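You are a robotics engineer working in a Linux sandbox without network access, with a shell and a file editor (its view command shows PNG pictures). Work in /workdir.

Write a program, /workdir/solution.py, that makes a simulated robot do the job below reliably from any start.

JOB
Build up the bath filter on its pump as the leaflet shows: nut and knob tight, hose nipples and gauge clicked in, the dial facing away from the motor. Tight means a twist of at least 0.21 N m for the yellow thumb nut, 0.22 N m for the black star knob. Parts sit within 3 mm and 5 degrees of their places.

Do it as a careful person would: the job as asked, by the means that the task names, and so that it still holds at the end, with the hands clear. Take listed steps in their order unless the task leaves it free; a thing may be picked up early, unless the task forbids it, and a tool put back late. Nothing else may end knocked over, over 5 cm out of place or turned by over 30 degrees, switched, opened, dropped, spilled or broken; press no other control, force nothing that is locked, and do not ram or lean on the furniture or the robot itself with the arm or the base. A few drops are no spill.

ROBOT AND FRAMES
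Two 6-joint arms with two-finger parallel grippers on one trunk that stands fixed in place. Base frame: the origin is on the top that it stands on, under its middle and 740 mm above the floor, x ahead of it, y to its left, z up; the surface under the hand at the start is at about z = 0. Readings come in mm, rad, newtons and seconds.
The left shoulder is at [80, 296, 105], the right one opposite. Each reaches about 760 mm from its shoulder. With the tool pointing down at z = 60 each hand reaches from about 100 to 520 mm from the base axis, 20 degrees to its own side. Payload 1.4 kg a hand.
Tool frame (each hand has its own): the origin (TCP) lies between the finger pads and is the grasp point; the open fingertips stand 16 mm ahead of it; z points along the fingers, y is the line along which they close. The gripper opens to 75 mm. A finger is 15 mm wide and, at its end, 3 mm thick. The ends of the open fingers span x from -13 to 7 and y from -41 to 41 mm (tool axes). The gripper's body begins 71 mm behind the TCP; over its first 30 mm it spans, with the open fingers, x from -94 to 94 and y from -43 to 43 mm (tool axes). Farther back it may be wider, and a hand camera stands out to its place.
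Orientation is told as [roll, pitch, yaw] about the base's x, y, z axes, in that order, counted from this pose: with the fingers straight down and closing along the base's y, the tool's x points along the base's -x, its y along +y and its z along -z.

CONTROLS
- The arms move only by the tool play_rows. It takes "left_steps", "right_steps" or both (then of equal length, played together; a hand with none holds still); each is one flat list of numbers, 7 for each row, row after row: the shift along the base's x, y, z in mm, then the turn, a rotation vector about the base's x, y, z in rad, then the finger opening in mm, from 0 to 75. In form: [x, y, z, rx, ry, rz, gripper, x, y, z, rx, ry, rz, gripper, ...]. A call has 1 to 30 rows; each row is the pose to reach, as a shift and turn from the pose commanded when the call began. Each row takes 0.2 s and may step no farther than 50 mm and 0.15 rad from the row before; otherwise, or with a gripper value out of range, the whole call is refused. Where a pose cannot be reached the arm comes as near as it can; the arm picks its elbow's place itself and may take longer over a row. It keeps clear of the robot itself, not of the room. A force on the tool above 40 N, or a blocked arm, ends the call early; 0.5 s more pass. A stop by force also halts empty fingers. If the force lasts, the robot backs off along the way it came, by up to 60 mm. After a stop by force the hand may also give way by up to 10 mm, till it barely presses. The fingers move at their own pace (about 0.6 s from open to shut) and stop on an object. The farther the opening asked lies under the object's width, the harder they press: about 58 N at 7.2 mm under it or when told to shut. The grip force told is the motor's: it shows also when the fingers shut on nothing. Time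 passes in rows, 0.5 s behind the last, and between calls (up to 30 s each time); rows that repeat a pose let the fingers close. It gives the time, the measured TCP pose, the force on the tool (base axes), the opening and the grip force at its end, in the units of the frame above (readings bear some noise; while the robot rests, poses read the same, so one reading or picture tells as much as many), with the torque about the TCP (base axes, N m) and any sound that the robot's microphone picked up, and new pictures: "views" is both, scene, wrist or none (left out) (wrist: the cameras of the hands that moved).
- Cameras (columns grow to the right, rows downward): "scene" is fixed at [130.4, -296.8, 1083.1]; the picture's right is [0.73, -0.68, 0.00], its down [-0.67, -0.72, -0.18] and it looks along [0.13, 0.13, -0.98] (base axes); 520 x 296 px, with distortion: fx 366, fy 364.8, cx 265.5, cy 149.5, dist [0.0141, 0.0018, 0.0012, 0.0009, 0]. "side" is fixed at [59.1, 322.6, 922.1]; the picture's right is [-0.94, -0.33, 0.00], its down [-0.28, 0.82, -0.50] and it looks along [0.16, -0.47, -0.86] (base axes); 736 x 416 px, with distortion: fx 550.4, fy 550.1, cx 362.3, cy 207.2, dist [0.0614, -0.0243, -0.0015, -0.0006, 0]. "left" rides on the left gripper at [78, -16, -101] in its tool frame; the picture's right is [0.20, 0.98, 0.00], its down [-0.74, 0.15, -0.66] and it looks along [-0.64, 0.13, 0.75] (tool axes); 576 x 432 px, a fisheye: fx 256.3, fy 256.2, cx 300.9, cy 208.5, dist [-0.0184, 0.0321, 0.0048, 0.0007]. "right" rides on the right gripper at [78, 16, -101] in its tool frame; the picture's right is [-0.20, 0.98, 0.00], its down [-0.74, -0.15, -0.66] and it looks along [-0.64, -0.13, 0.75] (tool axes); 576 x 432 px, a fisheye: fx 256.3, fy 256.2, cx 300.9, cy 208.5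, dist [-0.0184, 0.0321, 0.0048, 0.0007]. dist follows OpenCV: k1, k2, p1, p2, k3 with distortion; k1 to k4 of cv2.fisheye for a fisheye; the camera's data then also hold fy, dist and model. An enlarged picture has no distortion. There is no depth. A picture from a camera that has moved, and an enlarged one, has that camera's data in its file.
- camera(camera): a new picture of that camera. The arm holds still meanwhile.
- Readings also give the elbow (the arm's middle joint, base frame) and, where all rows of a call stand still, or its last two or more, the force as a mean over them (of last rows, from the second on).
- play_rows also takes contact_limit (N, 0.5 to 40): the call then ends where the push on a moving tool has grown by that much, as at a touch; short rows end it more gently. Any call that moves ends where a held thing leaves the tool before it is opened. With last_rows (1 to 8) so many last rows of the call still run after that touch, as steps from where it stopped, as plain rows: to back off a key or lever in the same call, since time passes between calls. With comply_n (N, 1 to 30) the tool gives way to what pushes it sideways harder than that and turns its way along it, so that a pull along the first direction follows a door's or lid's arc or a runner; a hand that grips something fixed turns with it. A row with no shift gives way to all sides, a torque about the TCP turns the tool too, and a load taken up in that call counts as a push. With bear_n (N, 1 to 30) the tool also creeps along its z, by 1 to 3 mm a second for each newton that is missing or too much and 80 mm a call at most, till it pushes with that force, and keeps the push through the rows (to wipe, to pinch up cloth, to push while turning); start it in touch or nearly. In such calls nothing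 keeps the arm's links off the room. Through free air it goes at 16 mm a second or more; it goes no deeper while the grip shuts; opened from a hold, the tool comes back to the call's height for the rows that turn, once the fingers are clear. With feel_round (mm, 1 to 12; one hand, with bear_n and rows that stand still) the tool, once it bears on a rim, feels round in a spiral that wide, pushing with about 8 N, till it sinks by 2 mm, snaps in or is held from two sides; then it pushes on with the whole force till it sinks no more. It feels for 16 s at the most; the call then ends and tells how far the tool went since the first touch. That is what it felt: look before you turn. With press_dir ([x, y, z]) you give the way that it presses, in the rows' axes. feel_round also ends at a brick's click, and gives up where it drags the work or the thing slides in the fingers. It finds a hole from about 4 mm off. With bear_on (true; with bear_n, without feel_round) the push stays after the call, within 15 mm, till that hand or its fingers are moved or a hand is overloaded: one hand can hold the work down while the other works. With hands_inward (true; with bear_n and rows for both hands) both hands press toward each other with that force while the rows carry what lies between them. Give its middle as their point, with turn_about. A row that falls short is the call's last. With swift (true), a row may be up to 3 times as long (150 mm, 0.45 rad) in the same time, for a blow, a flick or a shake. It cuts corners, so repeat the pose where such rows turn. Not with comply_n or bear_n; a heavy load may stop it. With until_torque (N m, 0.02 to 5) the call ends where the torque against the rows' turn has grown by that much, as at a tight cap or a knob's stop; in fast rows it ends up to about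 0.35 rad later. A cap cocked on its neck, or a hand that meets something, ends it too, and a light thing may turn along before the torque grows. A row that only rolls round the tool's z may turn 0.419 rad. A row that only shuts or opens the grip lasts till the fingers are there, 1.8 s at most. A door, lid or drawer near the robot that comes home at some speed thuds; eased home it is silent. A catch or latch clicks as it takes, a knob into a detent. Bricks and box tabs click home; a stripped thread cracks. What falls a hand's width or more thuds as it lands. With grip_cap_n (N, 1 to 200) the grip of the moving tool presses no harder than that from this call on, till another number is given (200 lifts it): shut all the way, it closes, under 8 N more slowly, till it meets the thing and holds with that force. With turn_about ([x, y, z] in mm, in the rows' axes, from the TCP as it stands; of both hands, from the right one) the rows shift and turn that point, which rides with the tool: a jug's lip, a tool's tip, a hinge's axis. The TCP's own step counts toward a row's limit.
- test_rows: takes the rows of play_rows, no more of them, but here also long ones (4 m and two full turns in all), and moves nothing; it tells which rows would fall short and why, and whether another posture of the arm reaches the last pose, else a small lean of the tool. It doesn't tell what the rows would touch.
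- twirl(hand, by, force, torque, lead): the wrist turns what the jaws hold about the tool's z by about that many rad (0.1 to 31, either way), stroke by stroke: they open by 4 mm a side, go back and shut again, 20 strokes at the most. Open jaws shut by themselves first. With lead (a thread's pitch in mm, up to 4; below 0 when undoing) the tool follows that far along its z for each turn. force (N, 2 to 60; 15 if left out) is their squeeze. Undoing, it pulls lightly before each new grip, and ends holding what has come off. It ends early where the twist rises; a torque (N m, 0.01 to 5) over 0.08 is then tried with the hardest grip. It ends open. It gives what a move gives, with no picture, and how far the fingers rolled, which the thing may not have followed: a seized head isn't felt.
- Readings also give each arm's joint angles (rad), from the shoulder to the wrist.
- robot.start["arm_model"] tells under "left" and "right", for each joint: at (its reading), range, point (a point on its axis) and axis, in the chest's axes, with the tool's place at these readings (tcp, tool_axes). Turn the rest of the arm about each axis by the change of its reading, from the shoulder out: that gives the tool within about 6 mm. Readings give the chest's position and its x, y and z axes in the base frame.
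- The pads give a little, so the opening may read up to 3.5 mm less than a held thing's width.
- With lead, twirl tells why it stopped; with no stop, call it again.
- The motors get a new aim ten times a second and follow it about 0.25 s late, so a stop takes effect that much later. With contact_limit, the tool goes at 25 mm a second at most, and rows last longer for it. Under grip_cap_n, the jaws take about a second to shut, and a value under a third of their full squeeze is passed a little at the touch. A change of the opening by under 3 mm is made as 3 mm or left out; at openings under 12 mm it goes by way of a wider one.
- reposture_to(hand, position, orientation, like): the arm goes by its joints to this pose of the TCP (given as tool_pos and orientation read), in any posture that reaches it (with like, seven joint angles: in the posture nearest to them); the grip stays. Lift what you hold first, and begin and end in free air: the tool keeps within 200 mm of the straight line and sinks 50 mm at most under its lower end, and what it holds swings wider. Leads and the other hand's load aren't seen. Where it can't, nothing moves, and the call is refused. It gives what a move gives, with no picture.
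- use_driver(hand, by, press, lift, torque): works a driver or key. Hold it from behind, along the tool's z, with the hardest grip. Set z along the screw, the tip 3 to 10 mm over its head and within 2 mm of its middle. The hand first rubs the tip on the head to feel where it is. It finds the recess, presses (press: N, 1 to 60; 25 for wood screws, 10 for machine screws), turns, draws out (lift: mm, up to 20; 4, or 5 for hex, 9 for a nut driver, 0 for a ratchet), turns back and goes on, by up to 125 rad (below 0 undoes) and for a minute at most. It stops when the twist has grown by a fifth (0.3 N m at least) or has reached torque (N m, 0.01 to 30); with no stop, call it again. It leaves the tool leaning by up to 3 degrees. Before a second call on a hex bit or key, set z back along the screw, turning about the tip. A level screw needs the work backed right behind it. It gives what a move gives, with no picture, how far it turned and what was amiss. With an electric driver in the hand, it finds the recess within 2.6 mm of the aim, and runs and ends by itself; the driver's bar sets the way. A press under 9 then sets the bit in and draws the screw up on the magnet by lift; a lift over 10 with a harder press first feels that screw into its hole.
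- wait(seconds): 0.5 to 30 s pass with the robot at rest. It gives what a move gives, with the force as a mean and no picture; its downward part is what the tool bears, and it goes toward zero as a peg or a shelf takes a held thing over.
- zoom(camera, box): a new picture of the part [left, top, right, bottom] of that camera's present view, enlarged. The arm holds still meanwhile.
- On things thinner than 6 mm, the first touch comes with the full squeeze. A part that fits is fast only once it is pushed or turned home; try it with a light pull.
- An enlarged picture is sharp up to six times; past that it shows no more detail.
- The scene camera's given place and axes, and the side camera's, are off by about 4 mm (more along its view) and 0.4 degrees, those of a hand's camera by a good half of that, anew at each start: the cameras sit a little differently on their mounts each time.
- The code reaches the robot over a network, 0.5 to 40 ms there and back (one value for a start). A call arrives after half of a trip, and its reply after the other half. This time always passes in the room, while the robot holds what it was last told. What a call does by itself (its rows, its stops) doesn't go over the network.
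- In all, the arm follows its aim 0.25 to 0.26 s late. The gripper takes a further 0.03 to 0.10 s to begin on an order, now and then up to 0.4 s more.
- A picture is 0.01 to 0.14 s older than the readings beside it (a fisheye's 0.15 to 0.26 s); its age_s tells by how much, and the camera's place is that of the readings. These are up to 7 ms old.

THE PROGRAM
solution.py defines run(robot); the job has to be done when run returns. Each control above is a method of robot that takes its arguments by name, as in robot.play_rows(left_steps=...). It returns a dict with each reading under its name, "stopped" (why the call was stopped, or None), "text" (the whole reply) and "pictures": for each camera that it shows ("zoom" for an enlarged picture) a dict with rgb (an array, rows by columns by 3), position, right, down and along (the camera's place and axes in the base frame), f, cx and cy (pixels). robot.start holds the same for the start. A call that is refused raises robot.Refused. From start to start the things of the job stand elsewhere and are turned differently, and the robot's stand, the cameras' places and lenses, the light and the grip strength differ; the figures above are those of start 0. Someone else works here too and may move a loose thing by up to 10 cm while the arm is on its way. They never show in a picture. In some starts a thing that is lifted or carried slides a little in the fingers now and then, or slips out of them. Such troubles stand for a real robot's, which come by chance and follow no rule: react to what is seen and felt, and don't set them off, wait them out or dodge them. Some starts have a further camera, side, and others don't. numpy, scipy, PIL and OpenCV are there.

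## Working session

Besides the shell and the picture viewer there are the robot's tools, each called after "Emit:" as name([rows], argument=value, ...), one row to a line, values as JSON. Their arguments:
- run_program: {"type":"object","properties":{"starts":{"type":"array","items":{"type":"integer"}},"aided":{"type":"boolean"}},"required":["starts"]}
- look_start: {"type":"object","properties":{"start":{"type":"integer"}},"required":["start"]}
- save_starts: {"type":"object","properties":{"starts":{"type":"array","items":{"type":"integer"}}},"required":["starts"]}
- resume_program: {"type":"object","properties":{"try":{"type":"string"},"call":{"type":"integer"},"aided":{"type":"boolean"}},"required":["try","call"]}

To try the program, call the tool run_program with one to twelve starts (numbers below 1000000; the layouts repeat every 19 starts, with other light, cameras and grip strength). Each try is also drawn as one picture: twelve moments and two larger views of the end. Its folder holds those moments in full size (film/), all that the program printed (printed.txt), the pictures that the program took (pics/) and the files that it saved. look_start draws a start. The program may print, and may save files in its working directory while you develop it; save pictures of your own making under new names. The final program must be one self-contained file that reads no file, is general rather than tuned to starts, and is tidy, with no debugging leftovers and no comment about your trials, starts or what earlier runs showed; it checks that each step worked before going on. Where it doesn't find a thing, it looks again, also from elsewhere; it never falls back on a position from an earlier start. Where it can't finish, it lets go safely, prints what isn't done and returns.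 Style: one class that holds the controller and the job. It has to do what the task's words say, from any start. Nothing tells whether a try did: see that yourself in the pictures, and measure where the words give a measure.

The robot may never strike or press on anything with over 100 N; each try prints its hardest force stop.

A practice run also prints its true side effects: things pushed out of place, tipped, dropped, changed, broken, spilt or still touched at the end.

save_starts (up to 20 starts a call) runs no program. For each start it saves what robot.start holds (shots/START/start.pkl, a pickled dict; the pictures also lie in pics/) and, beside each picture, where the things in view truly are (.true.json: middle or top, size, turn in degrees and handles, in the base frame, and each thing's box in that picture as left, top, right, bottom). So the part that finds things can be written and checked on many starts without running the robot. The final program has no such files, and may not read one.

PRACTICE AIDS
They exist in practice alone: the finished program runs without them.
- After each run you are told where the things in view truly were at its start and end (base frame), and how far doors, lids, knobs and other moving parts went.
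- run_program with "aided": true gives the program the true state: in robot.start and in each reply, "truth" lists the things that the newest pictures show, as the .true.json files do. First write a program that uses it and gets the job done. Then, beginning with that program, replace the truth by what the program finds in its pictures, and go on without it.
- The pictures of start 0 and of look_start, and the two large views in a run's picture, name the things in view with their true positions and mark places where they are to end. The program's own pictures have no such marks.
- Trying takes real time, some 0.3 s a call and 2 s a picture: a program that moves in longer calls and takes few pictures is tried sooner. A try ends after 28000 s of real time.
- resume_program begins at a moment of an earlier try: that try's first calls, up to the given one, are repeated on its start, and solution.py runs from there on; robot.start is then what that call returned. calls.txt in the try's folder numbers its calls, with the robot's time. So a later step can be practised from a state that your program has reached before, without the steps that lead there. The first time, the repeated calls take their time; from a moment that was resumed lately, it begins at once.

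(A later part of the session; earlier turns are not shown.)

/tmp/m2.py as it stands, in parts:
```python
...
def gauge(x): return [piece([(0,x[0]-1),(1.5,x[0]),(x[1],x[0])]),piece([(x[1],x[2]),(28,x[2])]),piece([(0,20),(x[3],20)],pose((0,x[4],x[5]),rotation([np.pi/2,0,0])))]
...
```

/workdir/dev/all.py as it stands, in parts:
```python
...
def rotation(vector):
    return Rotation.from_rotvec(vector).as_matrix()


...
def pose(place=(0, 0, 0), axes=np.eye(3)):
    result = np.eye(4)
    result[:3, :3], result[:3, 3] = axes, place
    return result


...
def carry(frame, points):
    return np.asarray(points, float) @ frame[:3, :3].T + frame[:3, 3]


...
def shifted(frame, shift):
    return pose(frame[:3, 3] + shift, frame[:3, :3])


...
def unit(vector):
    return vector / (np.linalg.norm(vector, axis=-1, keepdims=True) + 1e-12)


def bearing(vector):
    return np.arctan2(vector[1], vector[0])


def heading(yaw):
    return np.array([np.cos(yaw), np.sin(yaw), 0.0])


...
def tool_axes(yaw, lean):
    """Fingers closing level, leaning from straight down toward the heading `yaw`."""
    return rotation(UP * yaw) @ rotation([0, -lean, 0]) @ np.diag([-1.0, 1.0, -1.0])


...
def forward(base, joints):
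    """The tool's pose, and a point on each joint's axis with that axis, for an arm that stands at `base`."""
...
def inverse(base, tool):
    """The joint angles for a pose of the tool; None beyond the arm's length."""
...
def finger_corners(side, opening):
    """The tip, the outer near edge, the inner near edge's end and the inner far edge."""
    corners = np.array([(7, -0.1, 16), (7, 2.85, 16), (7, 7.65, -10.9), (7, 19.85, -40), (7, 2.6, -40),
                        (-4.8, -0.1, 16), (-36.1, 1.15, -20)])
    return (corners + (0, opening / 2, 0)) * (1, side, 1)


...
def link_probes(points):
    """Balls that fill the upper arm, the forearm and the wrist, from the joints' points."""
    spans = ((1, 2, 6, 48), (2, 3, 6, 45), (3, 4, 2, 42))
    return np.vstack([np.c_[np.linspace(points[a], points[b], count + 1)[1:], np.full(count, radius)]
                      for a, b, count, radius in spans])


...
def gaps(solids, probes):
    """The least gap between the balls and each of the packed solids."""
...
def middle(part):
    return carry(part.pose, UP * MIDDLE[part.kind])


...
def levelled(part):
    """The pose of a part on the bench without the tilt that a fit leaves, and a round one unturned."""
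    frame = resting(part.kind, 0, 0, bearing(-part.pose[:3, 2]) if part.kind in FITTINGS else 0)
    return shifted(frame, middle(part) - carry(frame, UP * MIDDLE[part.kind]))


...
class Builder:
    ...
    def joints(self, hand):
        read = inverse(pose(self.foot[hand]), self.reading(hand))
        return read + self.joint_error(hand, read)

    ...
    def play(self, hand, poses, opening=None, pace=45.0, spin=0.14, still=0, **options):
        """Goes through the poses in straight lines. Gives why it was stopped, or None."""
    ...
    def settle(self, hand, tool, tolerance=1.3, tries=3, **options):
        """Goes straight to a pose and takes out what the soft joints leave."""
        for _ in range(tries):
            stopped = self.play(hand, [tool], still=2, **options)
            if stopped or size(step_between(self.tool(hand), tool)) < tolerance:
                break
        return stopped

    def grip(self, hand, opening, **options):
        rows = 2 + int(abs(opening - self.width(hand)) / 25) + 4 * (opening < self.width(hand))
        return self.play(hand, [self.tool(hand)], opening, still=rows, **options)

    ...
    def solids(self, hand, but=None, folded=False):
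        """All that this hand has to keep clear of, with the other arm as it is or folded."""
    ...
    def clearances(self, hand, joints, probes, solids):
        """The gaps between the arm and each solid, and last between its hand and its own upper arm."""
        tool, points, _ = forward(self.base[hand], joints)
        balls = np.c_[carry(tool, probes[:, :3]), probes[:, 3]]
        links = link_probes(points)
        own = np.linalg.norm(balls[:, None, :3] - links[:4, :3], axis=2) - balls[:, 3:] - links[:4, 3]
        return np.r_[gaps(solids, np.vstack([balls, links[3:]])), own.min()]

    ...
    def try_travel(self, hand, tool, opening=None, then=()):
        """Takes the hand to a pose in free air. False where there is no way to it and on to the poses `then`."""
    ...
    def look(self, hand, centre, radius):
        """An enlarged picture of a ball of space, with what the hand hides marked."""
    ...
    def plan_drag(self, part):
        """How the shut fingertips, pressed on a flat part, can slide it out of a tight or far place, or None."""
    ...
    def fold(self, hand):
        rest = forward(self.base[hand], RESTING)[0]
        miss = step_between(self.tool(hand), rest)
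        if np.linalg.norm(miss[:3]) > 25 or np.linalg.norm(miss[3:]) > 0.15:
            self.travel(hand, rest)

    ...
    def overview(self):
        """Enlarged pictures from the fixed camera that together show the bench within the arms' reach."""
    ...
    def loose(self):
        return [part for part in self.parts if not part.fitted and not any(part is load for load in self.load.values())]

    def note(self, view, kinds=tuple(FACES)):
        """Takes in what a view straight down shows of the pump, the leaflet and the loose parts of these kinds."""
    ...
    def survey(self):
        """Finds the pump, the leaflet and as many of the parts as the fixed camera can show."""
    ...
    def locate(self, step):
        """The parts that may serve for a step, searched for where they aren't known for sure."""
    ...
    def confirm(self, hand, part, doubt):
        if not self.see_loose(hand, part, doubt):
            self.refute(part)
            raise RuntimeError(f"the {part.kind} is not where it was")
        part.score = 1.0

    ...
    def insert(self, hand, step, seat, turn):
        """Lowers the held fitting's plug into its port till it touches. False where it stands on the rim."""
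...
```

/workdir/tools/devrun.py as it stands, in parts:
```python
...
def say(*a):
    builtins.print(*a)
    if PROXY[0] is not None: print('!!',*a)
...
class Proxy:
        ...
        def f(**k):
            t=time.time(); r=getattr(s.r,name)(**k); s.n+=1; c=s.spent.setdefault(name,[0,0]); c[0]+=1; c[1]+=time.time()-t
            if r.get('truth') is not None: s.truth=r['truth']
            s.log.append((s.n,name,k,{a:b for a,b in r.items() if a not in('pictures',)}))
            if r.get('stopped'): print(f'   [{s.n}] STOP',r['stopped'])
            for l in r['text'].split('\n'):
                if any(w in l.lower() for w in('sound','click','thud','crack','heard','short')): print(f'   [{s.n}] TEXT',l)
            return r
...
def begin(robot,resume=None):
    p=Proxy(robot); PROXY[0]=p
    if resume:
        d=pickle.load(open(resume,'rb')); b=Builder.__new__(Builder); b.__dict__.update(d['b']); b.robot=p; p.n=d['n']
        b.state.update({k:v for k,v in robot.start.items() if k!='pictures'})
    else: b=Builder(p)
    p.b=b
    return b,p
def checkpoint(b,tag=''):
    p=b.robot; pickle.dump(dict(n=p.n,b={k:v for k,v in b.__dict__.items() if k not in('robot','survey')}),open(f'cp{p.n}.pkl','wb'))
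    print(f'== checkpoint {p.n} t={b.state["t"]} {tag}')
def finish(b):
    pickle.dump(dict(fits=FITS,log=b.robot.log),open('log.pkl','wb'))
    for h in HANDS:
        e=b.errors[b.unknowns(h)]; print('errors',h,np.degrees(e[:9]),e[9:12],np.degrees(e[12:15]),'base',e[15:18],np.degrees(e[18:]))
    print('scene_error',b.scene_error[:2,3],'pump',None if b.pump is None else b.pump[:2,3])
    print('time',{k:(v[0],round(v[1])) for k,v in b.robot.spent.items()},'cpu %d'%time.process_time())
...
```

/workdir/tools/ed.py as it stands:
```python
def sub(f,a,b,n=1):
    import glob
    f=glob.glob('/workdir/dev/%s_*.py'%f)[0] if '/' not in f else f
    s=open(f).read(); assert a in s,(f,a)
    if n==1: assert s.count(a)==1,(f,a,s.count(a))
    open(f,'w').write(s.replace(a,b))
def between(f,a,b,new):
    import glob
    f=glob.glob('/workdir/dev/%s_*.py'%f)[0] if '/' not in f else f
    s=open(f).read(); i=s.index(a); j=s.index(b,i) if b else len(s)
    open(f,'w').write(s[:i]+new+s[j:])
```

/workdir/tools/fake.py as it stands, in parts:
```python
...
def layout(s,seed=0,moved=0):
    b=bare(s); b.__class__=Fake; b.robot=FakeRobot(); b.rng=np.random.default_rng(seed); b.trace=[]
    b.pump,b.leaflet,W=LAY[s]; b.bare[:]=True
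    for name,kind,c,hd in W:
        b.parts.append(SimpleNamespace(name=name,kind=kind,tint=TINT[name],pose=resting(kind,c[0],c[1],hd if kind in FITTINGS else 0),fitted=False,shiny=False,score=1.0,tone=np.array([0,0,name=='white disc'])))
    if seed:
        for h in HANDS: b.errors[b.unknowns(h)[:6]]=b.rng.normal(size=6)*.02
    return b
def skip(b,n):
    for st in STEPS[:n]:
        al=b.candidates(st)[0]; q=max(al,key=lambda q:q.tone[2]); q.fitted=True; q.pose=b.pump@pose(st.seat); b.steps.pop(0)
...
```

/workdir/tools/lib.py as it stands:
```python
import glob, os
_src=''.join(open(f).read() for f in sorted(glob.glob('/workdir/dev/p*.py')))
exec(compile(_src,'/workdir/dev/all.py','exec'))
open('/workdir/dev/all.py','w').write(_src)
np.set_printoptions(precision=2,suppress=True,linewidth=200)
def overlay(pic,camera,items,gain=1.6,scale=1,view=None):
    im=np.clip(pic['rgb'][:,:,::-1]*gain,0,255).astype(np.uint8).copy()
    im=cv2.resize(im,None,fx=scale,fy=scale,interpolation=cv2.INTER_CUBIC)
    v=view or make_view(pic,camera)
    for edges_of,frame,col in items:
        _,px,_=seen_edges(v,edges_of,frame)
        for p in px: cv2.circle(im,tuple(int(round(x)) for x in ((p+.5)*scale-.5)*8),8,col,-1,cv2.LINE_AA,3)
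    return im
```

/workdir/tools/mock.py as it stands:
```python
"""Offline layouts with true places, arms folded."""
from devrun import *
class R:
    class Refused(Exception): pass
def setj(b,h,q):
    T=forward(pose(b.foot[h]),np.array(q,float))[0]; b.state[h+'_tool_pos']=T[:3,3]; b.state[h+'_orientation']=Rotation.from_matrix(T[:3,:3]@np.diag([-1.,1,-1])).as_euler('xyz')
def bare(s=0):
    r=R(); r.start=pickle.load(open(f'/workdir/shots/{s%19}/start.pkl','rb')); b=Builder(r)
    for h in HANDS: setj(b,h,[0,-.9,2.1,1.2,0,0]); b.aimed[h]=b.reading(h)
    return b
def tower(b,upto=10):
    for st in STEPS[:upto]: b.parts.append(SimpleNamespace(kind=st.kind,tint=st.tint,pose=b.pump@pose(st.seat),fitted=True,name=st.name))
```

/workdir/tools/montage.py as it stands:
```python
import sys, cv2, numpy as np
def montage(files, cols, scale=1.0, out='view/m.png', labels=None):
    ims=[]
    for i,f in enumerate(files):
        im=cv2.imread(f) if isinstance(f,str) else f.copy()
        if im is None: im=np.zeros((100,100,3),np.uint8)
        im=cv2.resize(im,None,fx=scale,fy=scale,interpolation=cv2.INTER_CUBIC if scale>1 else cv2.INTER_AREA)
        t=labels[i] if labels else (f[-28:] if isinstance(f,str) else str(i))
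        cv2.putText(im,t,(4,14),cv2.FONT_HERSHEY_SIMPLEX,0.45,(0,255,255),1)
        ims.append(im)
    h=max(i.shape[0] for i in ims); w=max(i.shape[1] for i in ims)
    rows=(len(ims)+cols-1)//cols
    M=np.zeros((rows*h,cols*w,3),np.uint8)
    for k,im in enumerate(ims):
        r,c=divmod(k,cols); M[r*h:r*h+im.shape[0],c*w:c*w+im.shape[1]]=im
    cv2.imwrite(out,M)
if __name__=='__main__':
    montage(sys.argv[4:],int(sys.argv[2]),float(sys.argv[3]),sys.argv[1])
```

```bash
cd /workdir/tools; export OMP_NUM_THREADS=1 OPENBLAS_NUM_THREADS=1; cat > t_far2.py <<'E'
from fake import *
b=layout(7); skip(b,10); h='left'
part=[p for p in b.loose() if p.kind=='gauge'][0]
print=builtins.print
top = carry(levelled(part), UP * ANCHOR.get(part.kind, 0)) * (1, 1, 0) + UP * HEIGHT[part.kind]
print(top, np.linalg.norm((top-b.foot[h])[:2]), 'stem heading',np.degrees(bearing(-part.pose[:3,2])), 'radial',np.degrees(bearing(top-b.foot[h])))
probes=b.probes(h,0); solids=b.solids(h,part,folded=True)
corners=np.vstack([finger_corners(side, 0) for side in (-1, 1)])
for at in (4,0,-8,-16,-28):
  res=[]
  for hd in (160,180,200):
    shift=heading(hd*DEG)*45
    for turn in (-10,0,10,20):
      for lean in (52,56,60,65,70):
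        for roll in (-90,-70,-55,-30,-15,0,15,30,55,70,90):
          tool=pose(axes=tool_axes(bearing(top-b.foot[h])+turn*DEG,lean*DEG)@rotation(UP*roll*DEG))
          tool=shifted(tool,top-min(carry(tool,corners),key=lambda c:c[2])+at*unit(shift)-UP*4*(at<-20))
          cs=[];es=[]
          for T in [shifted(tool, 20 * UP + 0.2 * shift), tool, shifted(tool, shift)]:
            q=inverse(b.base[h],T)
            if q is None: break
            cs.append(b.clearances(h,q,probes,solids).min()); es.append(q[2])
          else:
            if min(es)>.5: res.append((round(min(cs),1),round(min(es),2),hd,turn,lean,roll))
  res.sort(reverse=True); print(at,[tuple(map(float,r)) for r in res[:7]]); print('   unrolled',[tuple(map(float,r)) for r in res if abs(r[-1])<=15][:4])
E
python t_far2.py
```

```text
[761.55 243.17  20.  ] 703.8478919707018 stem heading -59.99999999999999 radial -4.63106901540597
4 [(10.3, 0.67, 200.0, 20.0, 56.0, -30.0), (7.4, 0.57, 200.0, 10.0, 56.0, 0.0), (7.1, 0.87, 200.0, 20.0, 60.0, -30.0), (5.3, 0.64, 200.0, 0.0, 56.0, -15.0), (4.6, 0.63, 200.0, 10.0, 56.0, -15.0), (3.9, 0.77, 200.0, 20.0, 60.0, -15.0), (2.8, 1.05, 200.0, 20.0, 65.0, -30.0)]
   unrolled [(7.4, 0.57, 200.0, 10.0, 56.0, 0.0), (5.3, 0.64, 200.0, 0.0, 56.0, -15.0), (4.6, 0.63, 200.0, 10.0, 56.0, -15.0), (3.9, 0.77, 200.0, 20.0, 60.0, -15.0)]
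0 [(11.3, 0.6, 200.0, 20.0, 56.0, -30.0), (8.2, 0.83, 200.0, 20.0, 60.0, -30.0), (6.4, 0.56, 200.0, 10.0, 56.0, -15.0), (3.9, 0.71, 200.0, 20.0, 60.0, -15.0), (2.8, 1.01, 200.0, 20.0, 65.0, -30.0), (2.6, 0.81, 200.0, 10.0, 60.0, -15.0), (2.0, 0.67, 200.0, 10.0, 56.0, -30.0)]
   unrolled [(6.4, 0.56, 200.0, 10.0, 56.0, -15.0), (3.9, 0.71, 200.0, 20.0, 60.0, -15.0), (2.6, 0.81, 200.0, 10.0, 60.0, -15.0), (1.9, 0.57, 200.0, 0.0, 56.0, -15.0)]
-8 [(10.1, 0.73, 200.0, 20.0, 60.0, -30.0), (4.2, 0.78, 200.0, 10.0, 60.0, -30.0), (3.9, 0.71, 200.0, 10.0, 60.0, -15.0), (3.9, 0.69, 180.0, 10.0, 60.0, -15.0), (3.9, 0.58, 200.0, 20.0, 60.0, -15.0), (3.9, 0.56, 160.0, 20.0, 60.0, -15.0), (3.7, 0.56, 180.0, 20.0, 60.0, -15.0)]
   unrolled [(3.9, 0.71, 200.0, 10.0, 60.0, -15.0), (3.9, 0.69, 180.0, 10.0, 60.0, -15.0), (3.9, 0.58, 200.0, 20.0, 60.0, -15.0), (3.9, 0.56, 160.0, 20.0, 60.0, -15.0)]
-16 [(8.4, 0.6, 200.0, 20.0, 60.0, -30.0), (7.5, 0.56, 180.0, 20.0, 60.0, -30.0), (7.3, 0.56, 160.0, 20.0, 60.0, -30.0), (5.4, 0.63, 200.0, 20.0, 56.0, -55.0), (4.5, 0.84, 200.0, 20.0, 60.0, -55.0), (3.9, 0.57, 200.0, 10.0, 60.0, -15.0), (3.9, 0.54, 160.0, 10.0, 60.0, -15.0)]
   unrolled [(3.9, 0.57, 200.0, 10.0, 60.0, -15.0), (3.9, 0.54, 160.0, 10.0, 60.0, -15.0), (3.9, 0.53, 180.0, 10.0, 60.0, -15.0), (-1.7, 0.54, 180.0, 0.0, 60.0, -15.0)]
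-28 [(2.8, 0.6, 200.0, -10.0, 52.0, 90.0), (1.5, 0.55, 160.0, -10.0, 52.0, 90.0), (1.1, 0.54, 180.0, -10.0, 52.0, 90.0), (-0.6, 0.68, 200.0, 20.0, 60.0, -55.0), (-1.2, 0.71, 200.0, 20.0, 65.0, -30.0), (-1.2, 0.66, 180.0, 20.0, 65.0, -30.0), (-1.2, 0.66, 160.0, 20.0, 65.0, -30.0)]
   unrolled [(-12.6, 0.7, 200.0, 10.0, 65.0, -15.0), (-12.6, 0.68, 160.0, 0.0, 65.0, -15.0), (-12.6, 0.66, 180.0, 0.0, 65.0, -15.0), (-12.6, 0.66, 160.0, 10.0, 65.0, -15.0)]
```

```bash
cd /workdir; export OMP_NUM_THREADS=1 OPENBLAS_NUM_THREADS=1; cat > /tmp/e.py <<'E'
import sys; sys.path.insert(0,'/workdir/tools')
from ed import *
sub('p5','''        """The gaps between the arm and each solid, and last between its hand and its own upper arm."""''',
'''        """The gaps between the arm and each solid; last, from its hand to its upper arm or its wrist to its own axis."""''')
sub('p5','''        return np.r_[gaps(solids, np.vstack([balls, links[3:]])), own.min()]''',
'''        outward = (points[4] - points[0]) @ heading(joints[0]) - 25
        return np.r_[gaps(solids, np.vstack([balls, links[3:]])), min(own.min(), outward)]''')
E
python /tmp/e.py; cat > tools/exp4.py <<'E'
"""Drag variants on the far gauge."""
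from devrun import *
def go(robot):
    import traceback
    b,p=begin(robot); s=int(os.getcwd().split('start')[-1].split('/')[0]) if 'start' in os.getcwd() else 7
    v=(s//19)%3
    lib.DRAG_AT['gauge']=(0,-8,-15)[v]
    lib.DRAGGING_AXES=np.array([tool_axes(t*DEG,l*DEG)@rotation(UP*r*DEG) for t in(0,10,20) for l in(56,60) for r in(-45,-30,-15)])
    try:
        b.survey(); part=b.locate(STEPS[10])[0]; m=middle(part); b.use('left'); checkpoint(b)
        for k in range(2):
            part=b.locate(STEPS[10])[0]; m=middle(part)
            b.outlets=lambda part:[(0,45*heading(a*DEG)) for a in (180,200)]
            plan=b.plan_drag(part); hand=plan.hand; anchor=UP*DIAL; planned=carry(part.pose,anchor); self=b
            say('at',lib.DRAG_AT['gauge'],'dip',round(np.degrees(np.arccos(-plan.run[0][2,2]))),'shift',plan.shift.round(),'cost',plan.cost)
            self.fold(hand); self.grip(hand,0,grip_cap_n=25)
            if not self.try_travel(hand, shifted(plan.run[0], 15 * UP), then=plan.run): say('no way'); break
            for tool, doubt in zip(plan.run, (6, 1)):
                self.confirm(hand, part, doubt)
                self.settle(hand, shifted(tool, carry(part.pose, anchor) - planned + UP), pace=10)
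            down = {"bear_n": 3, "press_dir": [0, 0, -1]}
            def snap(tag):
                t=self.tool(hand); vw=self.look(hand,carry(t,(0,0,16)),50); cv2.imwrite('d%d_%s.jpg'%(k,tag),vw.lens['rgb'][...,::-1])
                say(tag,(carry(t,(0,0,16))-carry(part.pose,anchor)*(1,1,0)).round(1),self.state[hand+'_force'])
            snap('0'); t0=self.tool(hand)
            self.play(hand,[self.tool(hand)]*8,**down,bear_on=True); snap('1')
            for j in (2,3,4):
                self.play(hand,[shifted(self.tool(hand),plan.shift/3)],pace=5,**down,bear_on=True); snap(str(j))
            self.play(hand, [shifted(self.tool(hand), 35 * UP)], pace=15); self.fold(hand)
            part.pose = shifted(part.pose, plan.shift); self.note(self.overview())
            q=min(b.loose(),key=lambda q:np.linalg.norm(middle(q)-m-plan.shift)); say('got',(middle(q)-m)[:2].round(),q.kind,round(q.score,2))
            break
    except Exception: say(traceback.format_exc()[-600:])
    b.__dict__.pop('survey',None); b.__dict__.pop('outlets',None); finish(b)
E
cat > solution.py <<'E'
import sys; sys.path.insert(0,'/workdir/tools')
from exp4 import go
def run(robot): go(robot)
E
cd tools; python -c "import exp4"
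```

```text
(no output)
```

Emit:
run_program(starts=[7,26,45,64,83,102])

```text
start 7: the program ran to its end; ended at 74 s after 58 calls; force stops 0; side effects: none; picture: runs/030_start7/film.png
truly, at the start (base frame, mm): blue filter grid middle [207.0, -108.0, 4.0], turned -51.0 degrees; white filter disc middle [-101.0, 144.0, 4.0], turned -6.0 degrees; blue filter grid middle [261.0, 143.0, 4.0], turned 122.0 degrees; black carbon disc middle [133.0, 138.0, 4.0], turned -75.0 degrees; blue filter grid middle [117.0, -78.0, 4.0], turned 72.0 degrees; steel press plate middle [27.0, 105.0, 4.0], turned -58.0 degrees; clear filter sleeve middle [383.0, -50.0, 40.0], turned -133.0 degrees; grey filter lid middle [626.0, -117.0, 7.0], turned 152.0 degrees; yellow thumb nut middle [223.0, -30.0, 7.0], turned 99.0 degrees; black star knob middle [395.0, 127.0, 15.0], turned 12.0 degrees; red hose nipple middle [474.0, 151.0, 9.0], turned 46.0 degrees; blue hose nipple middle [558.0, 117.0, 9.0], turned -145.0 degrees; pressure gauge middle [768.0, 232.0, 10.0], turned -152.0 degrees; filter leaflet middle [423.0, 340.0, 133.0], turned -4.0 degrees; fittings holder middle [705.0, 28.0, 12.0], turned 0.0 degrees
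truly, at the end (base frame, mm): blue filter grid middle [207.0, -108.0, 4.0], turned -51.0 degrees; white filter disc middle [-101.0, 144.0, 4.0], turned -6.0 degrees; blue filter grid middle [261.0, 143.0, 4.0], turned 122.0 degrees; black carbon disc middle [133.0, 138.0, 4.0], turned -75.0 degrees; blue filter grid middle [117.0, -78.0, 4.0], turned 72.0 degrees; steel press plate middle [27.0, 105.0, 4.0], turned -58.0 degrees; clear filter sleeve middle [383.0, -50.0, 40.0], turned -133.0 degrees; grey filter lid middle [626.0, -117.0, 7.0], turned 152.0 degrees; yellow thumb nut middle [223.0, -30.0, 7.0], turned 99.0 degrees; black star knob middle [395.0, 127.0, 15.0], turned 12.0 degrees; red hose nipple middle [474.0, 151.0, 9.0], turned 46.0 degrees; blue hose nipple middle [558.0, 117.0, 9.0], turned -145.0 degrees; pressure gauge middle [767.0, 232.0, 10.0], turned -149.0 degrees; filter leaflet middle [423.0, 340.0, 133.0], turned -4.0 degrees
at 0 dip 60 shift [-42. -15.   0.] cost 1.1314480746535658
0 [ 3.7  2.3 27.7] [-1.6, -0.1, 0.9]
1 [10.6  1.5 25.9] [2.1, -0.5, 3.9]
2 [ 2.9 -3.3 25.7] [10.8, -0.3, 1.8]
3 [-6.2 -7.7 24.9] [8.0, -1.7, 4.3]
4 [-21.2 -16.1  18.2] [6.5, -0.9, 5.1]
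got [-2.  1.] gauge 1.08

start 26: the program ran to its end; ended at 82 s after 75 calls; force stops 0; side effects: none; picture: runs/030_start26/film.png
truly, at the start (base frame, mm): blue filter grid middle [207.0, -108.0, 4.0], turned -51.0 degrees; white filter disc middle [-101.0, 144.0, 4.0], turned -6.0 degrees; blue filter grid middle [261.0, 143.0, 4.0], turned 122.0 degrees; black carbon disc middle [133.0, 138.0, 4.0], turned -75.0 degrees; blue filter grid middle [117.0, -78.0, 4.0], turned 72.0 degrees; steel press plate middle [27.0, 105.0, 4.0], turned -58.0 degrees; clear filter sleeve middle [383.0, -50.0, 40.0], turned -133.0 degrees; grey filter lid middle [626.0, -117.0, 7.0], turned 152.0 degrees; yellow thumb nut middle [223.0, -30.0, 7.0], turned 99.0 degrees; black star knob middle [395.0, 127.0, 15.0], turned 12.0 degrees; red hose nipple middle [474.0, 151.0, 9.0], turned 46.0 degrees; blue hose nipple middle [558.0, 117.0, 9.0], turned -145.0 degrees; pressure gauge middle [768.0, 232.0, 10.0], turned -152.0 degrees; filter leaflet middle [423.0, 339.0, 133.0], turned -4.0 degrees; fittings holder middle [705.0, 28.0, 12.0], turned 0.0 degrees
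truly, at the end (base frame, mm): blue filter grid middle [207.0, -108.0, 4.0], turned -51.0 degrees; white filter disc middle [-101.0, 144.0, 4.0], turned -6.0 degrees; blue filter grid middle [261.0, 143.0, 4.0], turned 122.0 degrees; black carbon disc middle [133.0, 138.0, 4.0], turned -75.0 degrees; blue filter grid middle [117.0, -78.0, 4.0], turned 72.0 degrees; steel press plate middle [27.0, 105.0, 4.0], turned -58.0 degrees; clear filter sleeve middle [383.0, -50.0, 40.0], turned -133.0 degrees; grey filter lid middle [626.0, -117.0, 7.0], turned 152.0 degrees; yellow thumb nut middle [223.0, -30.0, 7.0], turned 99.0 degrees; black star knob middle [395.0, 127.0, 15.0], turned 12.0 degrees; red hose nipple middle [474.0, 151.0, 9.0], turned 46.0 degrees; blue hose nipple middle [558.0, 117.0, 9.0], turned -145.0 degrees; pressure gauge middle [768.0, 232.0, 10.0], turned -152.0 degrees; filter leaflet middle [423.0, 339.0, 133.0], turned -4.0 degrees
at -8 dip 60 shift [-42. -15.   0.] cost 1.6484469002863167
0 [10.8  5.  28.3] [-8.1, 1.0, 0.4]
1 [20.3  4.1 25.9] [2.9, -1.7, 3.1]
2 [10.9 -0.5 26.3] [9.1, 0.2, 3.4]
3 [ 0.  -5.5 25.8] [9.1, -1.4, 3.3]
4 [-11.8 -10.7  25.1] [7.2, -0.3, 3.9]
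got [-1.  3.] gauge 1.06

start 45: the program ran to its end; ended at 85 s after 68 calls; force stops 0; side effects: none; picture: runs/030_start45/film.png
truly, at the start (base frame, mm): blue filter grid middle [207.0, -108.0, 4.0], turned -51.0 degrees; white filter disc middle [-101.0, 144.0, 4.0], turned -6.0 degrees; blue filter grid middle [261.0, 143.0, 4.0], turned 122.0 degrees; black carbon disc middle [133.0, 138.0, 4.0], turned -75.0 degrees; blue filter grid middle [117.0, -78.0, 4.0], turned 72.0 degrees; steel press plate middle [27.0, 105.0, 4.0], turned -58.0 degrees; clear filter sleeve middle [383.0, -50.0, 40.0], turned -133.0 degrees; grey filter lid middle [626.0, -117.0, 7.0], turned 152.0 degrees; yellow thumb nut middle [223.0, -30.0, 7.0], turned 99.0 degrees; black star knob middle [395.0, 127.0, 15.0], turned 12.0 degrees; red hose nipple middle [474.0, 151.0, 9.0], turned 46.0 degrees; blue hose nipple middle [558.0, 117.0, 9.0], turned -145.0 degrees; pressure gauge middle [768.0, 232.0, 10.0], turned -152.0 degrees; filter leaflet middle [423.0, 340.0, 133.0], turned -4.0 degrees; fittings holder middle [705.0, 28.0, 12.0], turned 0.0 degrees
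truly, at the end (base frame, mm): blue filter grid middle [207.0, -108.0, 4.0], turned -51.0 degrees; white filter disc middle [-101.0, 144.0, 4.0], turned -6.0 degrees; blue filter grid middle [261.0, 143.0, 4.0], turned 122.0 degrees; black carbon disc middle [133.0, 138.0, 4.0], turned -75.0 degrees; blue filter grid middle [117.0, -78.0, 4.0], turned 72.0 degrees; steel press plate middle [27.0, 105.0, 4.0], turned -58.0 degrees; clear filter sleeve middle [383.0, -50.0, 40.0], turned -133.0 degrees; grey filter lid middle [626.0, -117.0, 7.0], turned 152.0 degrees; yellow thumb nut middle [223.0, -30.0, 7.0], turned 99.0 degrees; black star knob middle [395.0, 127.0, 15.0], turned 12.0 degrees; red hose nipple middle [474.0, 151.0, 9.0], turned 46.0 degrees; blue hose nipple middle [558.0, 117.0, 9.0], turned -145.0 degrees; pressure gauge middle [763.0, 231.0, 10.0], turned -153.0 degrees; filter leaflet middle [423.0, 340.0, 133.0], turned -4.0 degrees
at -15 dip 60 shift [-42. -15.   0.] cost 1.9270781277733002
0 [16.2  9.4 28.3] [-2.6, -1.4, 0.5]
1 [23.5  9.1 24.8] [5.9, -0.2, 2.9]
2 [14.8  4.7 24.8] [6.2, 0.4, 1.4]
3 [ 4.1  0.5 24.2] [7.7, -0.3, 3.5]
4 [-7.4 -4.5 23.5] [6.7, 0.0, 5.3]
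got [-6.  1.] gauge 1.09

start 64: the program ran to its end; ended at 75 s after 64 calls; force stops 0; side effects: none; picture: runs/030_start64/film.png
truly, at the start (base frame, mm): blue filter grid middle [207.0, -108.0, 4.0], turned -51.0 degrees; white filter disc middle [-101.0, 144.0, 4.0], turned -6.0 degrees; blue filter grid middle [261.0, 143.0, 4.0], turned 122.0 degrees; black carbon disc middle [133.0, 138.0, 4.0], turned -75.0 degrees; blue filter grid middle [117.0, -78.0, 4.0], turned 72.0 degrees; steel press plate middle [27.0, 105.0, 4.0], turned -58.0 degrees; clear filter sleeve middle [383.0, -50.0, 40.0], turned -133.0 degrees; grey filter lid middle [626.0, -117.0, 7.0], turned 152.0 degrees; yellow thumb nut middle [223.0, -30.0, 7.0], turned 99.0 degrees; black star knob middle [395.0, 127.0, 15.0], turned 12.0 degrees; red hose nipple middle [474.0, 151.0, 9.0], turned 46.0 degrees; blue hose nipple middle [558.0, 117.0, 9.0], turned -145.0 degrees; pressure gauge middle [768.0, 232.0, 10.0], turned -152.0 degrees; filter leaflet middle [423.0, 340.0, 133.0], turned -4.0 degrees; fittings holder middle [705.0, 28.0, 12.0], turned 0.0 degrees
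truly, at the end (base frame, mm): blue filter grid middle [207.0, -108.0, 4.0], turned -51.0 degrees; white filter disc middle [-101.0, 144.0, 4.0], turned -6.0 degrees; blue filter grid middle [261.0, 143.0, 4.0], turned 122.0 degrees; black carbon disc middle [133.0, 138.0, 4.0], turned -75.0 degrees; blue filter grid middle [117.0, -78.0, 4.0], turned 72.0 degrees; steel press plate middle [27.0, 105.0, 4.0], turned -58.0 degrees; clear filter sleeve middle [383.0, -50.0, 40.0], turned -133.0 degrees; grey filter lid middle [626.0, -117.0, 7.0], turned 152.0 degrees; yellow thumb nut middle [223.0, -30.0, 7.0], turned 99.0 degrees; black star knob middle [395.0, 127.0, 15.0], turned 12.0 degrees; red hose nipple middle [474.0, 151.0, 9.0], turned 46.0 degrees; blue hose nipple middle [558.0, 117.0, 9.0], turned -145.0 degrees; pressure gauge middle [768.0, 232.0, 10.0], turned -150.0 degrees; filter leaflet middle [423.0, 340.0, 133.0], turned -4.0 degrees
at 0 dip 60 shift [-42. -15.   0.] cost 0.9055947360624603
0 [ 2.5  2.3 28.5] [-6.5, 1.0, 0.3]
1 [11.4  1.2 26.7] [9.9, -2.1, 3.2]
2 [ 3.5 -3.5 25.7] [6.1, -0.3, 3.5]
3 [-8.3 -8.6 25.2] [7.4, -0.9, 4.2]
4 [-23.3 -12.   18. ] [7.5, 2.2, 6.9]
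got [-0.  2.] gauge 1.09

start 83: the program ran to its end; ended at 75 s after 67 calls; force stops 0; side effects: none; picture: runs/030_start83/film.png
truly, at the start (base frame, mm): blue filter grid middle [207.0, -108.0, 4.0], turned -51.0 degrees; white filter disc middle [-101.0, 144.0, 4.0], turned -6.0 degrees; blue filter grid middle [261.0, 143.0, 4.0], turned 122.0 degrees; black carbon disc middle [133.0, 138.0, 4.0], turned -75.0 degrees; blue filter grid middle [117.0, -78.0, 4.0], turned 72.0 degrees; steel press plate middle [27.0, 105.0, 4.0], turned -58.0 degrees; clear filter sleeve middle [383.0, -50.0, 40.0], turned -133.0 degrees; grey filter lid middle [626.0, -117.0, 7.0], turned 152.0 degrees; yellow thumb nut middle [223.0, -30.0, 7.0], turned 99.0 degrees; black star knob middle [395.0, 127.0, 15.0], turned 12.0 degrees; red hose nipple middle [474.0, 151.0, 9.0], turned 46.0 degrees; blue hose nipple middle [558.0, 117.0, 9.0], turned -145.0 degrees; pressure gauge middle [768.0, 232.0, 10.0], turned -152.0 degrees; filter leaflet middle [423.0, 340.0, 133.0], turned -4.0 degrees; fittings holder middle [705.0, 28.0, 12.0], turned 0.0 degrees
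truly, at the end (base frame, mm): blue filter grid middle [207.0, -108.0, 4.0], turned -51.0 degrees; white filter disc middle [-101.0, 144.0, 4.0], turned -6.0 degrees; blue filter grid middle [261.0, 143.0, 4.0], turned 122.0 degrees; black carbon disc middle [133.0, 138.0, 4.0], turned -75.0 degrees; blue filter grid middle [117.0, -78.0, 4.0], turned 72.0 degrees; steel press plate middle [27.0, 105.0, 4.0], turned -58.0 degrees; clear filter sleeve middle [383.0, -50.0, 40.0], turned -133.0 degrees; grey filter lid middle [626.0, -117.0, 7.0], turned 152.0 degrees; yellow thumb nut middle [223.0, -30.0, 7.0], turned 99.0 degrees; black star knob middle [395.0, 127.0, 15.0], turned 12.0 degrees; red hose nipple middle [474.0, 151.0, 9.0], turned 46.0 degrees; blue hose nipple middle [558.0, 117.0, 9.0], turned -145.0 degrees; pressure gauge middle [768.0, 232.0, 10.0], turned -152.0 degrees; filter leaflet middle [423.0, 340.0, 133.0], turned -4.0 degrees
at -8 dip 60 shift [-42. -15.   0.] cost 1.7753849184883481
0 [10.5  4.9 27.5] [-3.9, 0.2, 1.0]
1 [17.4  4.  25.9] [-11.8, 1.4, 3.7]
2 [ 9.4 -0.  26. ] [8.0, -0.2, 3.3]
3 [-0.6 -5.3 24.9] [7.2, 0.1, 3.3]
4 [-12.3 -10.5  24.6] [8.0, 0.5, 5.1]
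got [-2. -0.] gauge 1.05

start 102: the program ran to its end; ended at 78 s after 67 calls; force stops 0; side effects: none; picture: runs/030_start102/film.png
truly, at the start (base frame, mm): blue filter grid middle [207.0, -108.0, 4.0], turned -51.0 degrees; white filter disc middle [-101.0, 144.0, 4.0], turned -6.0 degrees; blue filter grid middle [261.0, 143.0, 4.0], turned 122.0 degrees; black carbon disc middle [133.0, 138.0, 4.0], turned -75.0 degrees; blue filter grid middle [117.0, -78.0, 4.0], turned 72.0 degrees; steel press plate middle [27.0, 105.0, 4.0], turned -58.0 degrees; clear filter sleeve middle [383.0, -50.0, 40.0], turned -133.0 degrees; grey filter lid middle [626.0, -117.0, 7.0], turned 152.0 degrees; yellow thumb nut middle [223.0, -30.0, 7.0], turned 99.0 degrees; black star knob middle [395.0, 127.0, 15.0], turned 12.0 degrees; red hose nipple middle [474.0, 151.0, 9.0], turned 46.0 degrees; blue hose nipple middle [558.0, 117.0, 9.0], turned -145.0 degrees; pressure gauge middle [768.0, 232.0, 10.0], turned -152.0 degrees; filter leaflet middle [423.0, 340.0, 133.0], turned -4.0 degrees; fittings holder middle [705.0, 28.0, 12.0], turned 0.0 degrees
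truly, at the end (base frame, mm): blue filter grid middle [207.0, -108.0, 4.0], turned -51.0 degrees; white filter disc middle [-101.0, 144.0, 4.0], turned -6.0 degrees; blue filter grid middle [261.0, 143.0, 4.0], turned 122.0 degrees; black carbon disc middle [133.0, 138.0, 4.0], turned -75.0 degrees; blue filter grid middle [117.0, -78.0, 4.0], turned 72.0 degrees; steel press plate middle [27.0, 105.0, 4.0], turned -58.0 degrees; clear filter sleeve middle [383.0, -50.0, 40.0], turned -133.0 degrees; grey filter lid middle [626.0, -117.0, 7.0], turned 152.0 degrees; yellow thumb nut middle [223.0, -30.0, 7.0], turned 99.0 degrees; black star knob middle [395.0, 127.0, 15.0], turned 12.0 degrees; red hose nipple middle [474.0, 151.0, 9.0], turned 46.0 degrees; blue hose nipple middle [558.0, 117.0, 9.0], turned -145.0 degrees; pressure gauge middle [764.0, 231.0, 10.0], turned -153.0 degrees; filter leaflet middle [423.0, 340.0, 133.0], turned -4.0 degrees
at -15 dip 60 shift [-42. -15.   0.] cost 1.2264074737599877
0 [16.6  8.5 27.1] [-6.9, 0.8, 0.7]
1 [23.5  8.  25. ] [-0.1, -1.0, 4.0]
2 [15.6  3.7 25.8] [10.7, -0.4, 2.9]
3 [ 6.  -0.3 24.6] [7.2, 0.4, 3.5]
4 [-4.3 -5.2 23.6] [6.0, 0.5, 4.7]
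got [-6.  2.] gauge 1.09
```

```bash
cd /workdir; python tools/montage.py view/a.png 5 0.5 runs/030_start45/d0_{0,1,2,3,4}.jpg runs/030_start7/d0_{0,1,2,3,4}.jpg
```

```text
(no output)
```

View /workdir/view/a.png

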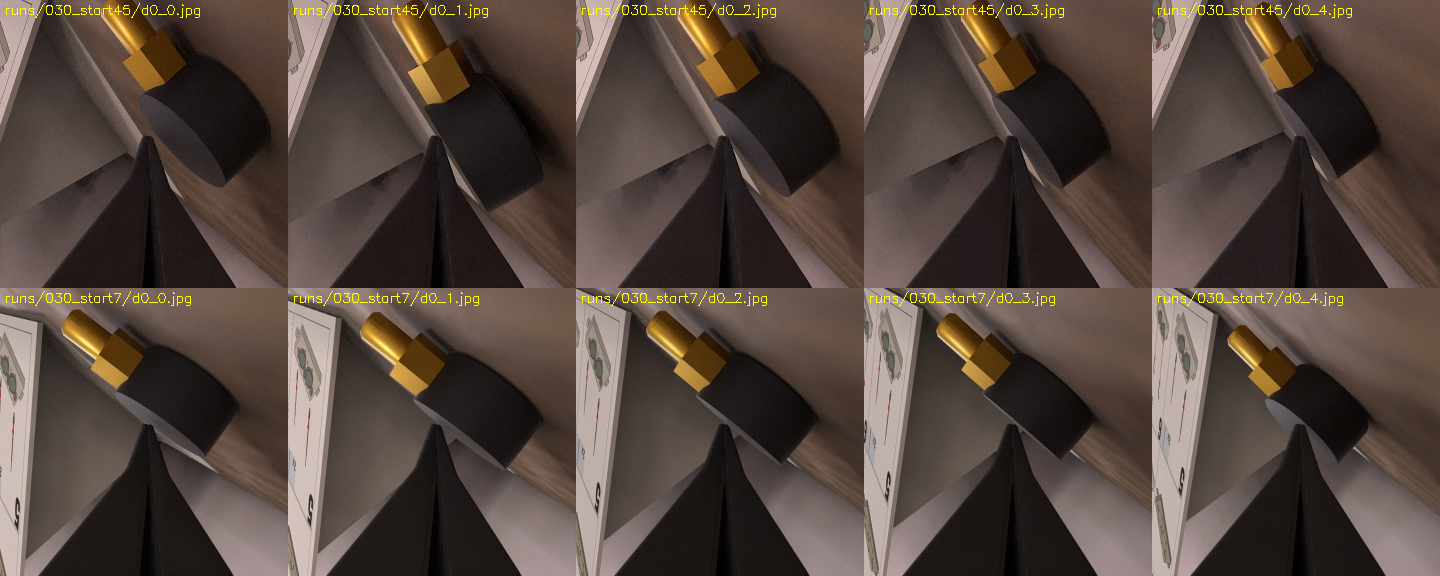

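```bash
cd /workdir/tools; export OMP_NUM_THREADS=1 OPENBLAS_NUM_THREADS=1; cat > t_far3.py <<'E'
from fake import *
b=layout(7); skip(b,10); h='left'
part=[p for p in b.loose() if p.kind=='gauge'][0]
print=builtins.print
top = carry(levelled(part), UP * ANCHOR.get(part.kind, 0)) * (1, 1, 0) + UP * HEIGHT[part.kind]
probes=b.probes(h,0); solids=b.solids(h,part,folded=True)
print('leaflet',b.leaflet[:2,3],np.degrees(bearing(b.leaflet[:3,0])))
corners=np.vstack([finger_corners(side, 0) for side in (-1, 1)])
res=[]
for hd in (160,180,200,220):
    shift=heading(hd*DEG)*40
    for turn in (-10,0,10,15,20,25,30):
      for lean in (52,56,58,60,62,65,70):
        for roll in (-110,-90,-70,-55,-45,-38,-30,30,55,70,90,110):
          tool=pose(axes=tool_axes(bearing(top-b.foot[h])+turn*DEG,lean*DEG)@rotation(UP*roll*DEG))
          tool=shifted(tool,top-min(carry(tool,corners),key=lambda c:c[2])-26*unit(shift)-UP*3)
          cs=[];es=[];w=[]
          for T in [shifted(tool, 20 * UP + 0.4 * shift), tool, shifted(tool, shift)]:
            q=inverse(b.base[h],T)
            if q is None: break
            c=b.clearances(h,q,probes,solids); cs.append(c.min()); es.append(q[2]); w.append((T,q,c))
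          else:
            if min(es)>.45: res.append((round(min(cs),1),round(min(es),2),hd,turn,lean,roll,w))
res.sort(key=lambda r:-r[0])
for r in res[:14]:
    o=[]
    for T,q,c in r[-1]:
        balls=np.vstack([np.c_[carry(T,probes[:,:3]),probes[:,3]],link_probes(forward(b.base[h],q)[1])[3:]])
        g=[gaps(solids,x[None])[c.argmin()] for x in balls]; k=int(np.argmin(g))
        o.append('c%.0f(%d) %s'%(c.min(),c.argmin(),np.round(probes[k]) if k<len(probes) else 'link%d'%(k-len(probes))))
    print(tuple(map(float,r[:-1])),o)
E
python t_far3.py
```

```text
leaflet [416.23 243.24] 86.0
(11.9, 0.8, 200.0, 25.0, 65.0, -45.0) ['c18(9) [  85.  -17. -109.   18.]', 'c12(9) [  85.  -17. -109.   18.]', 'c12(9) [  85.  -17. -109.   18.]']
(10.1, 0.69, 220.0, 30.0, 60.0, -55.0) ['c21(18) link0', 'c10(18) link0', 'c11(9) [  85.  -17. -109.   18.]']
(9.8, 0.75, 220.0, 25.0, 62.0, -45.0) ['c21(18) link0', 'c10(18) link10', 'c10(9) [  85.  -17. -109.   18.]']
(9.1, 0.68, 220.0, 25.0, 62.0, -38.0) ['c20(18) link0', 'c9(18) link0', 'c14(9) [  85.  -17. -109.   18.]']
(8.8, 0.66, 200.0, 25.0, 62.0, -45.0) ['c20(18) link0', 'c9(18) link0', 'c14(9) [  85.  -17. -109.   18.]']
(8.4, 0.5, 160.0, 30.0, 60.0, -55.0) ['c22(18) link0', 'c10(18) link0', 'c8(18) [ -44.    0. -115.   32.]']
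(7.9, 0.72, 200.0, 0.0, 52.0, 110.0) ['c23(18) link0', 'c12(18) link0', 'c8(18) [  19.   -6. -120.    9.]']
(7.9, 0.87, 220.0, 25.0, 65.0, -45.0) ['c20(9) [  85.  -17. -109.   18.]', 'c8(18) link10', 'c8(9) [  85.  -17. -109.   18.]']
(7.8, 0.58, 200.0, 30.0, 60.0, -55.0) ['c20(18) link0', 'c8(18) link0', 'c9(18) [-86.  36. -73.   7.]']
(7.6, 0.67, 200.0, 25.0, 60.0, -55.0) ['c19(18) link0', 'c8(18) link0', 'c9(18) [ -44.    0. -115.   32.]']
(7.6, 0.8, 220.0, 0.0, 52.0, 110.0) ['c23(18) link0', 'c8(18) link10', 'c11(18) [  34.   -8. -118.    9.]']
(7.3, 0.5, 180.0, 30.0, 60.0, -55.0) ['c21(18) link0', 'c7(18) link0', 'c8(18) [-86.  36. -73.   7.]']
(7.3, 0.8, 200.0, 20.0, 65.0, -38.0) ['c21(18) link0', 'c7(6) [  85.  -17. -109.   18.]', 'c7(6) [  85.  -17. -109.   18.]']
(7.3, 0.76, 200.0, 25.0, 62.0, -55.0) ['c19(18) [ -44.    0. -115.   32.]', 'c10(18) link10', 'c7(18) [ -44.    0. -115.   32.]']
```

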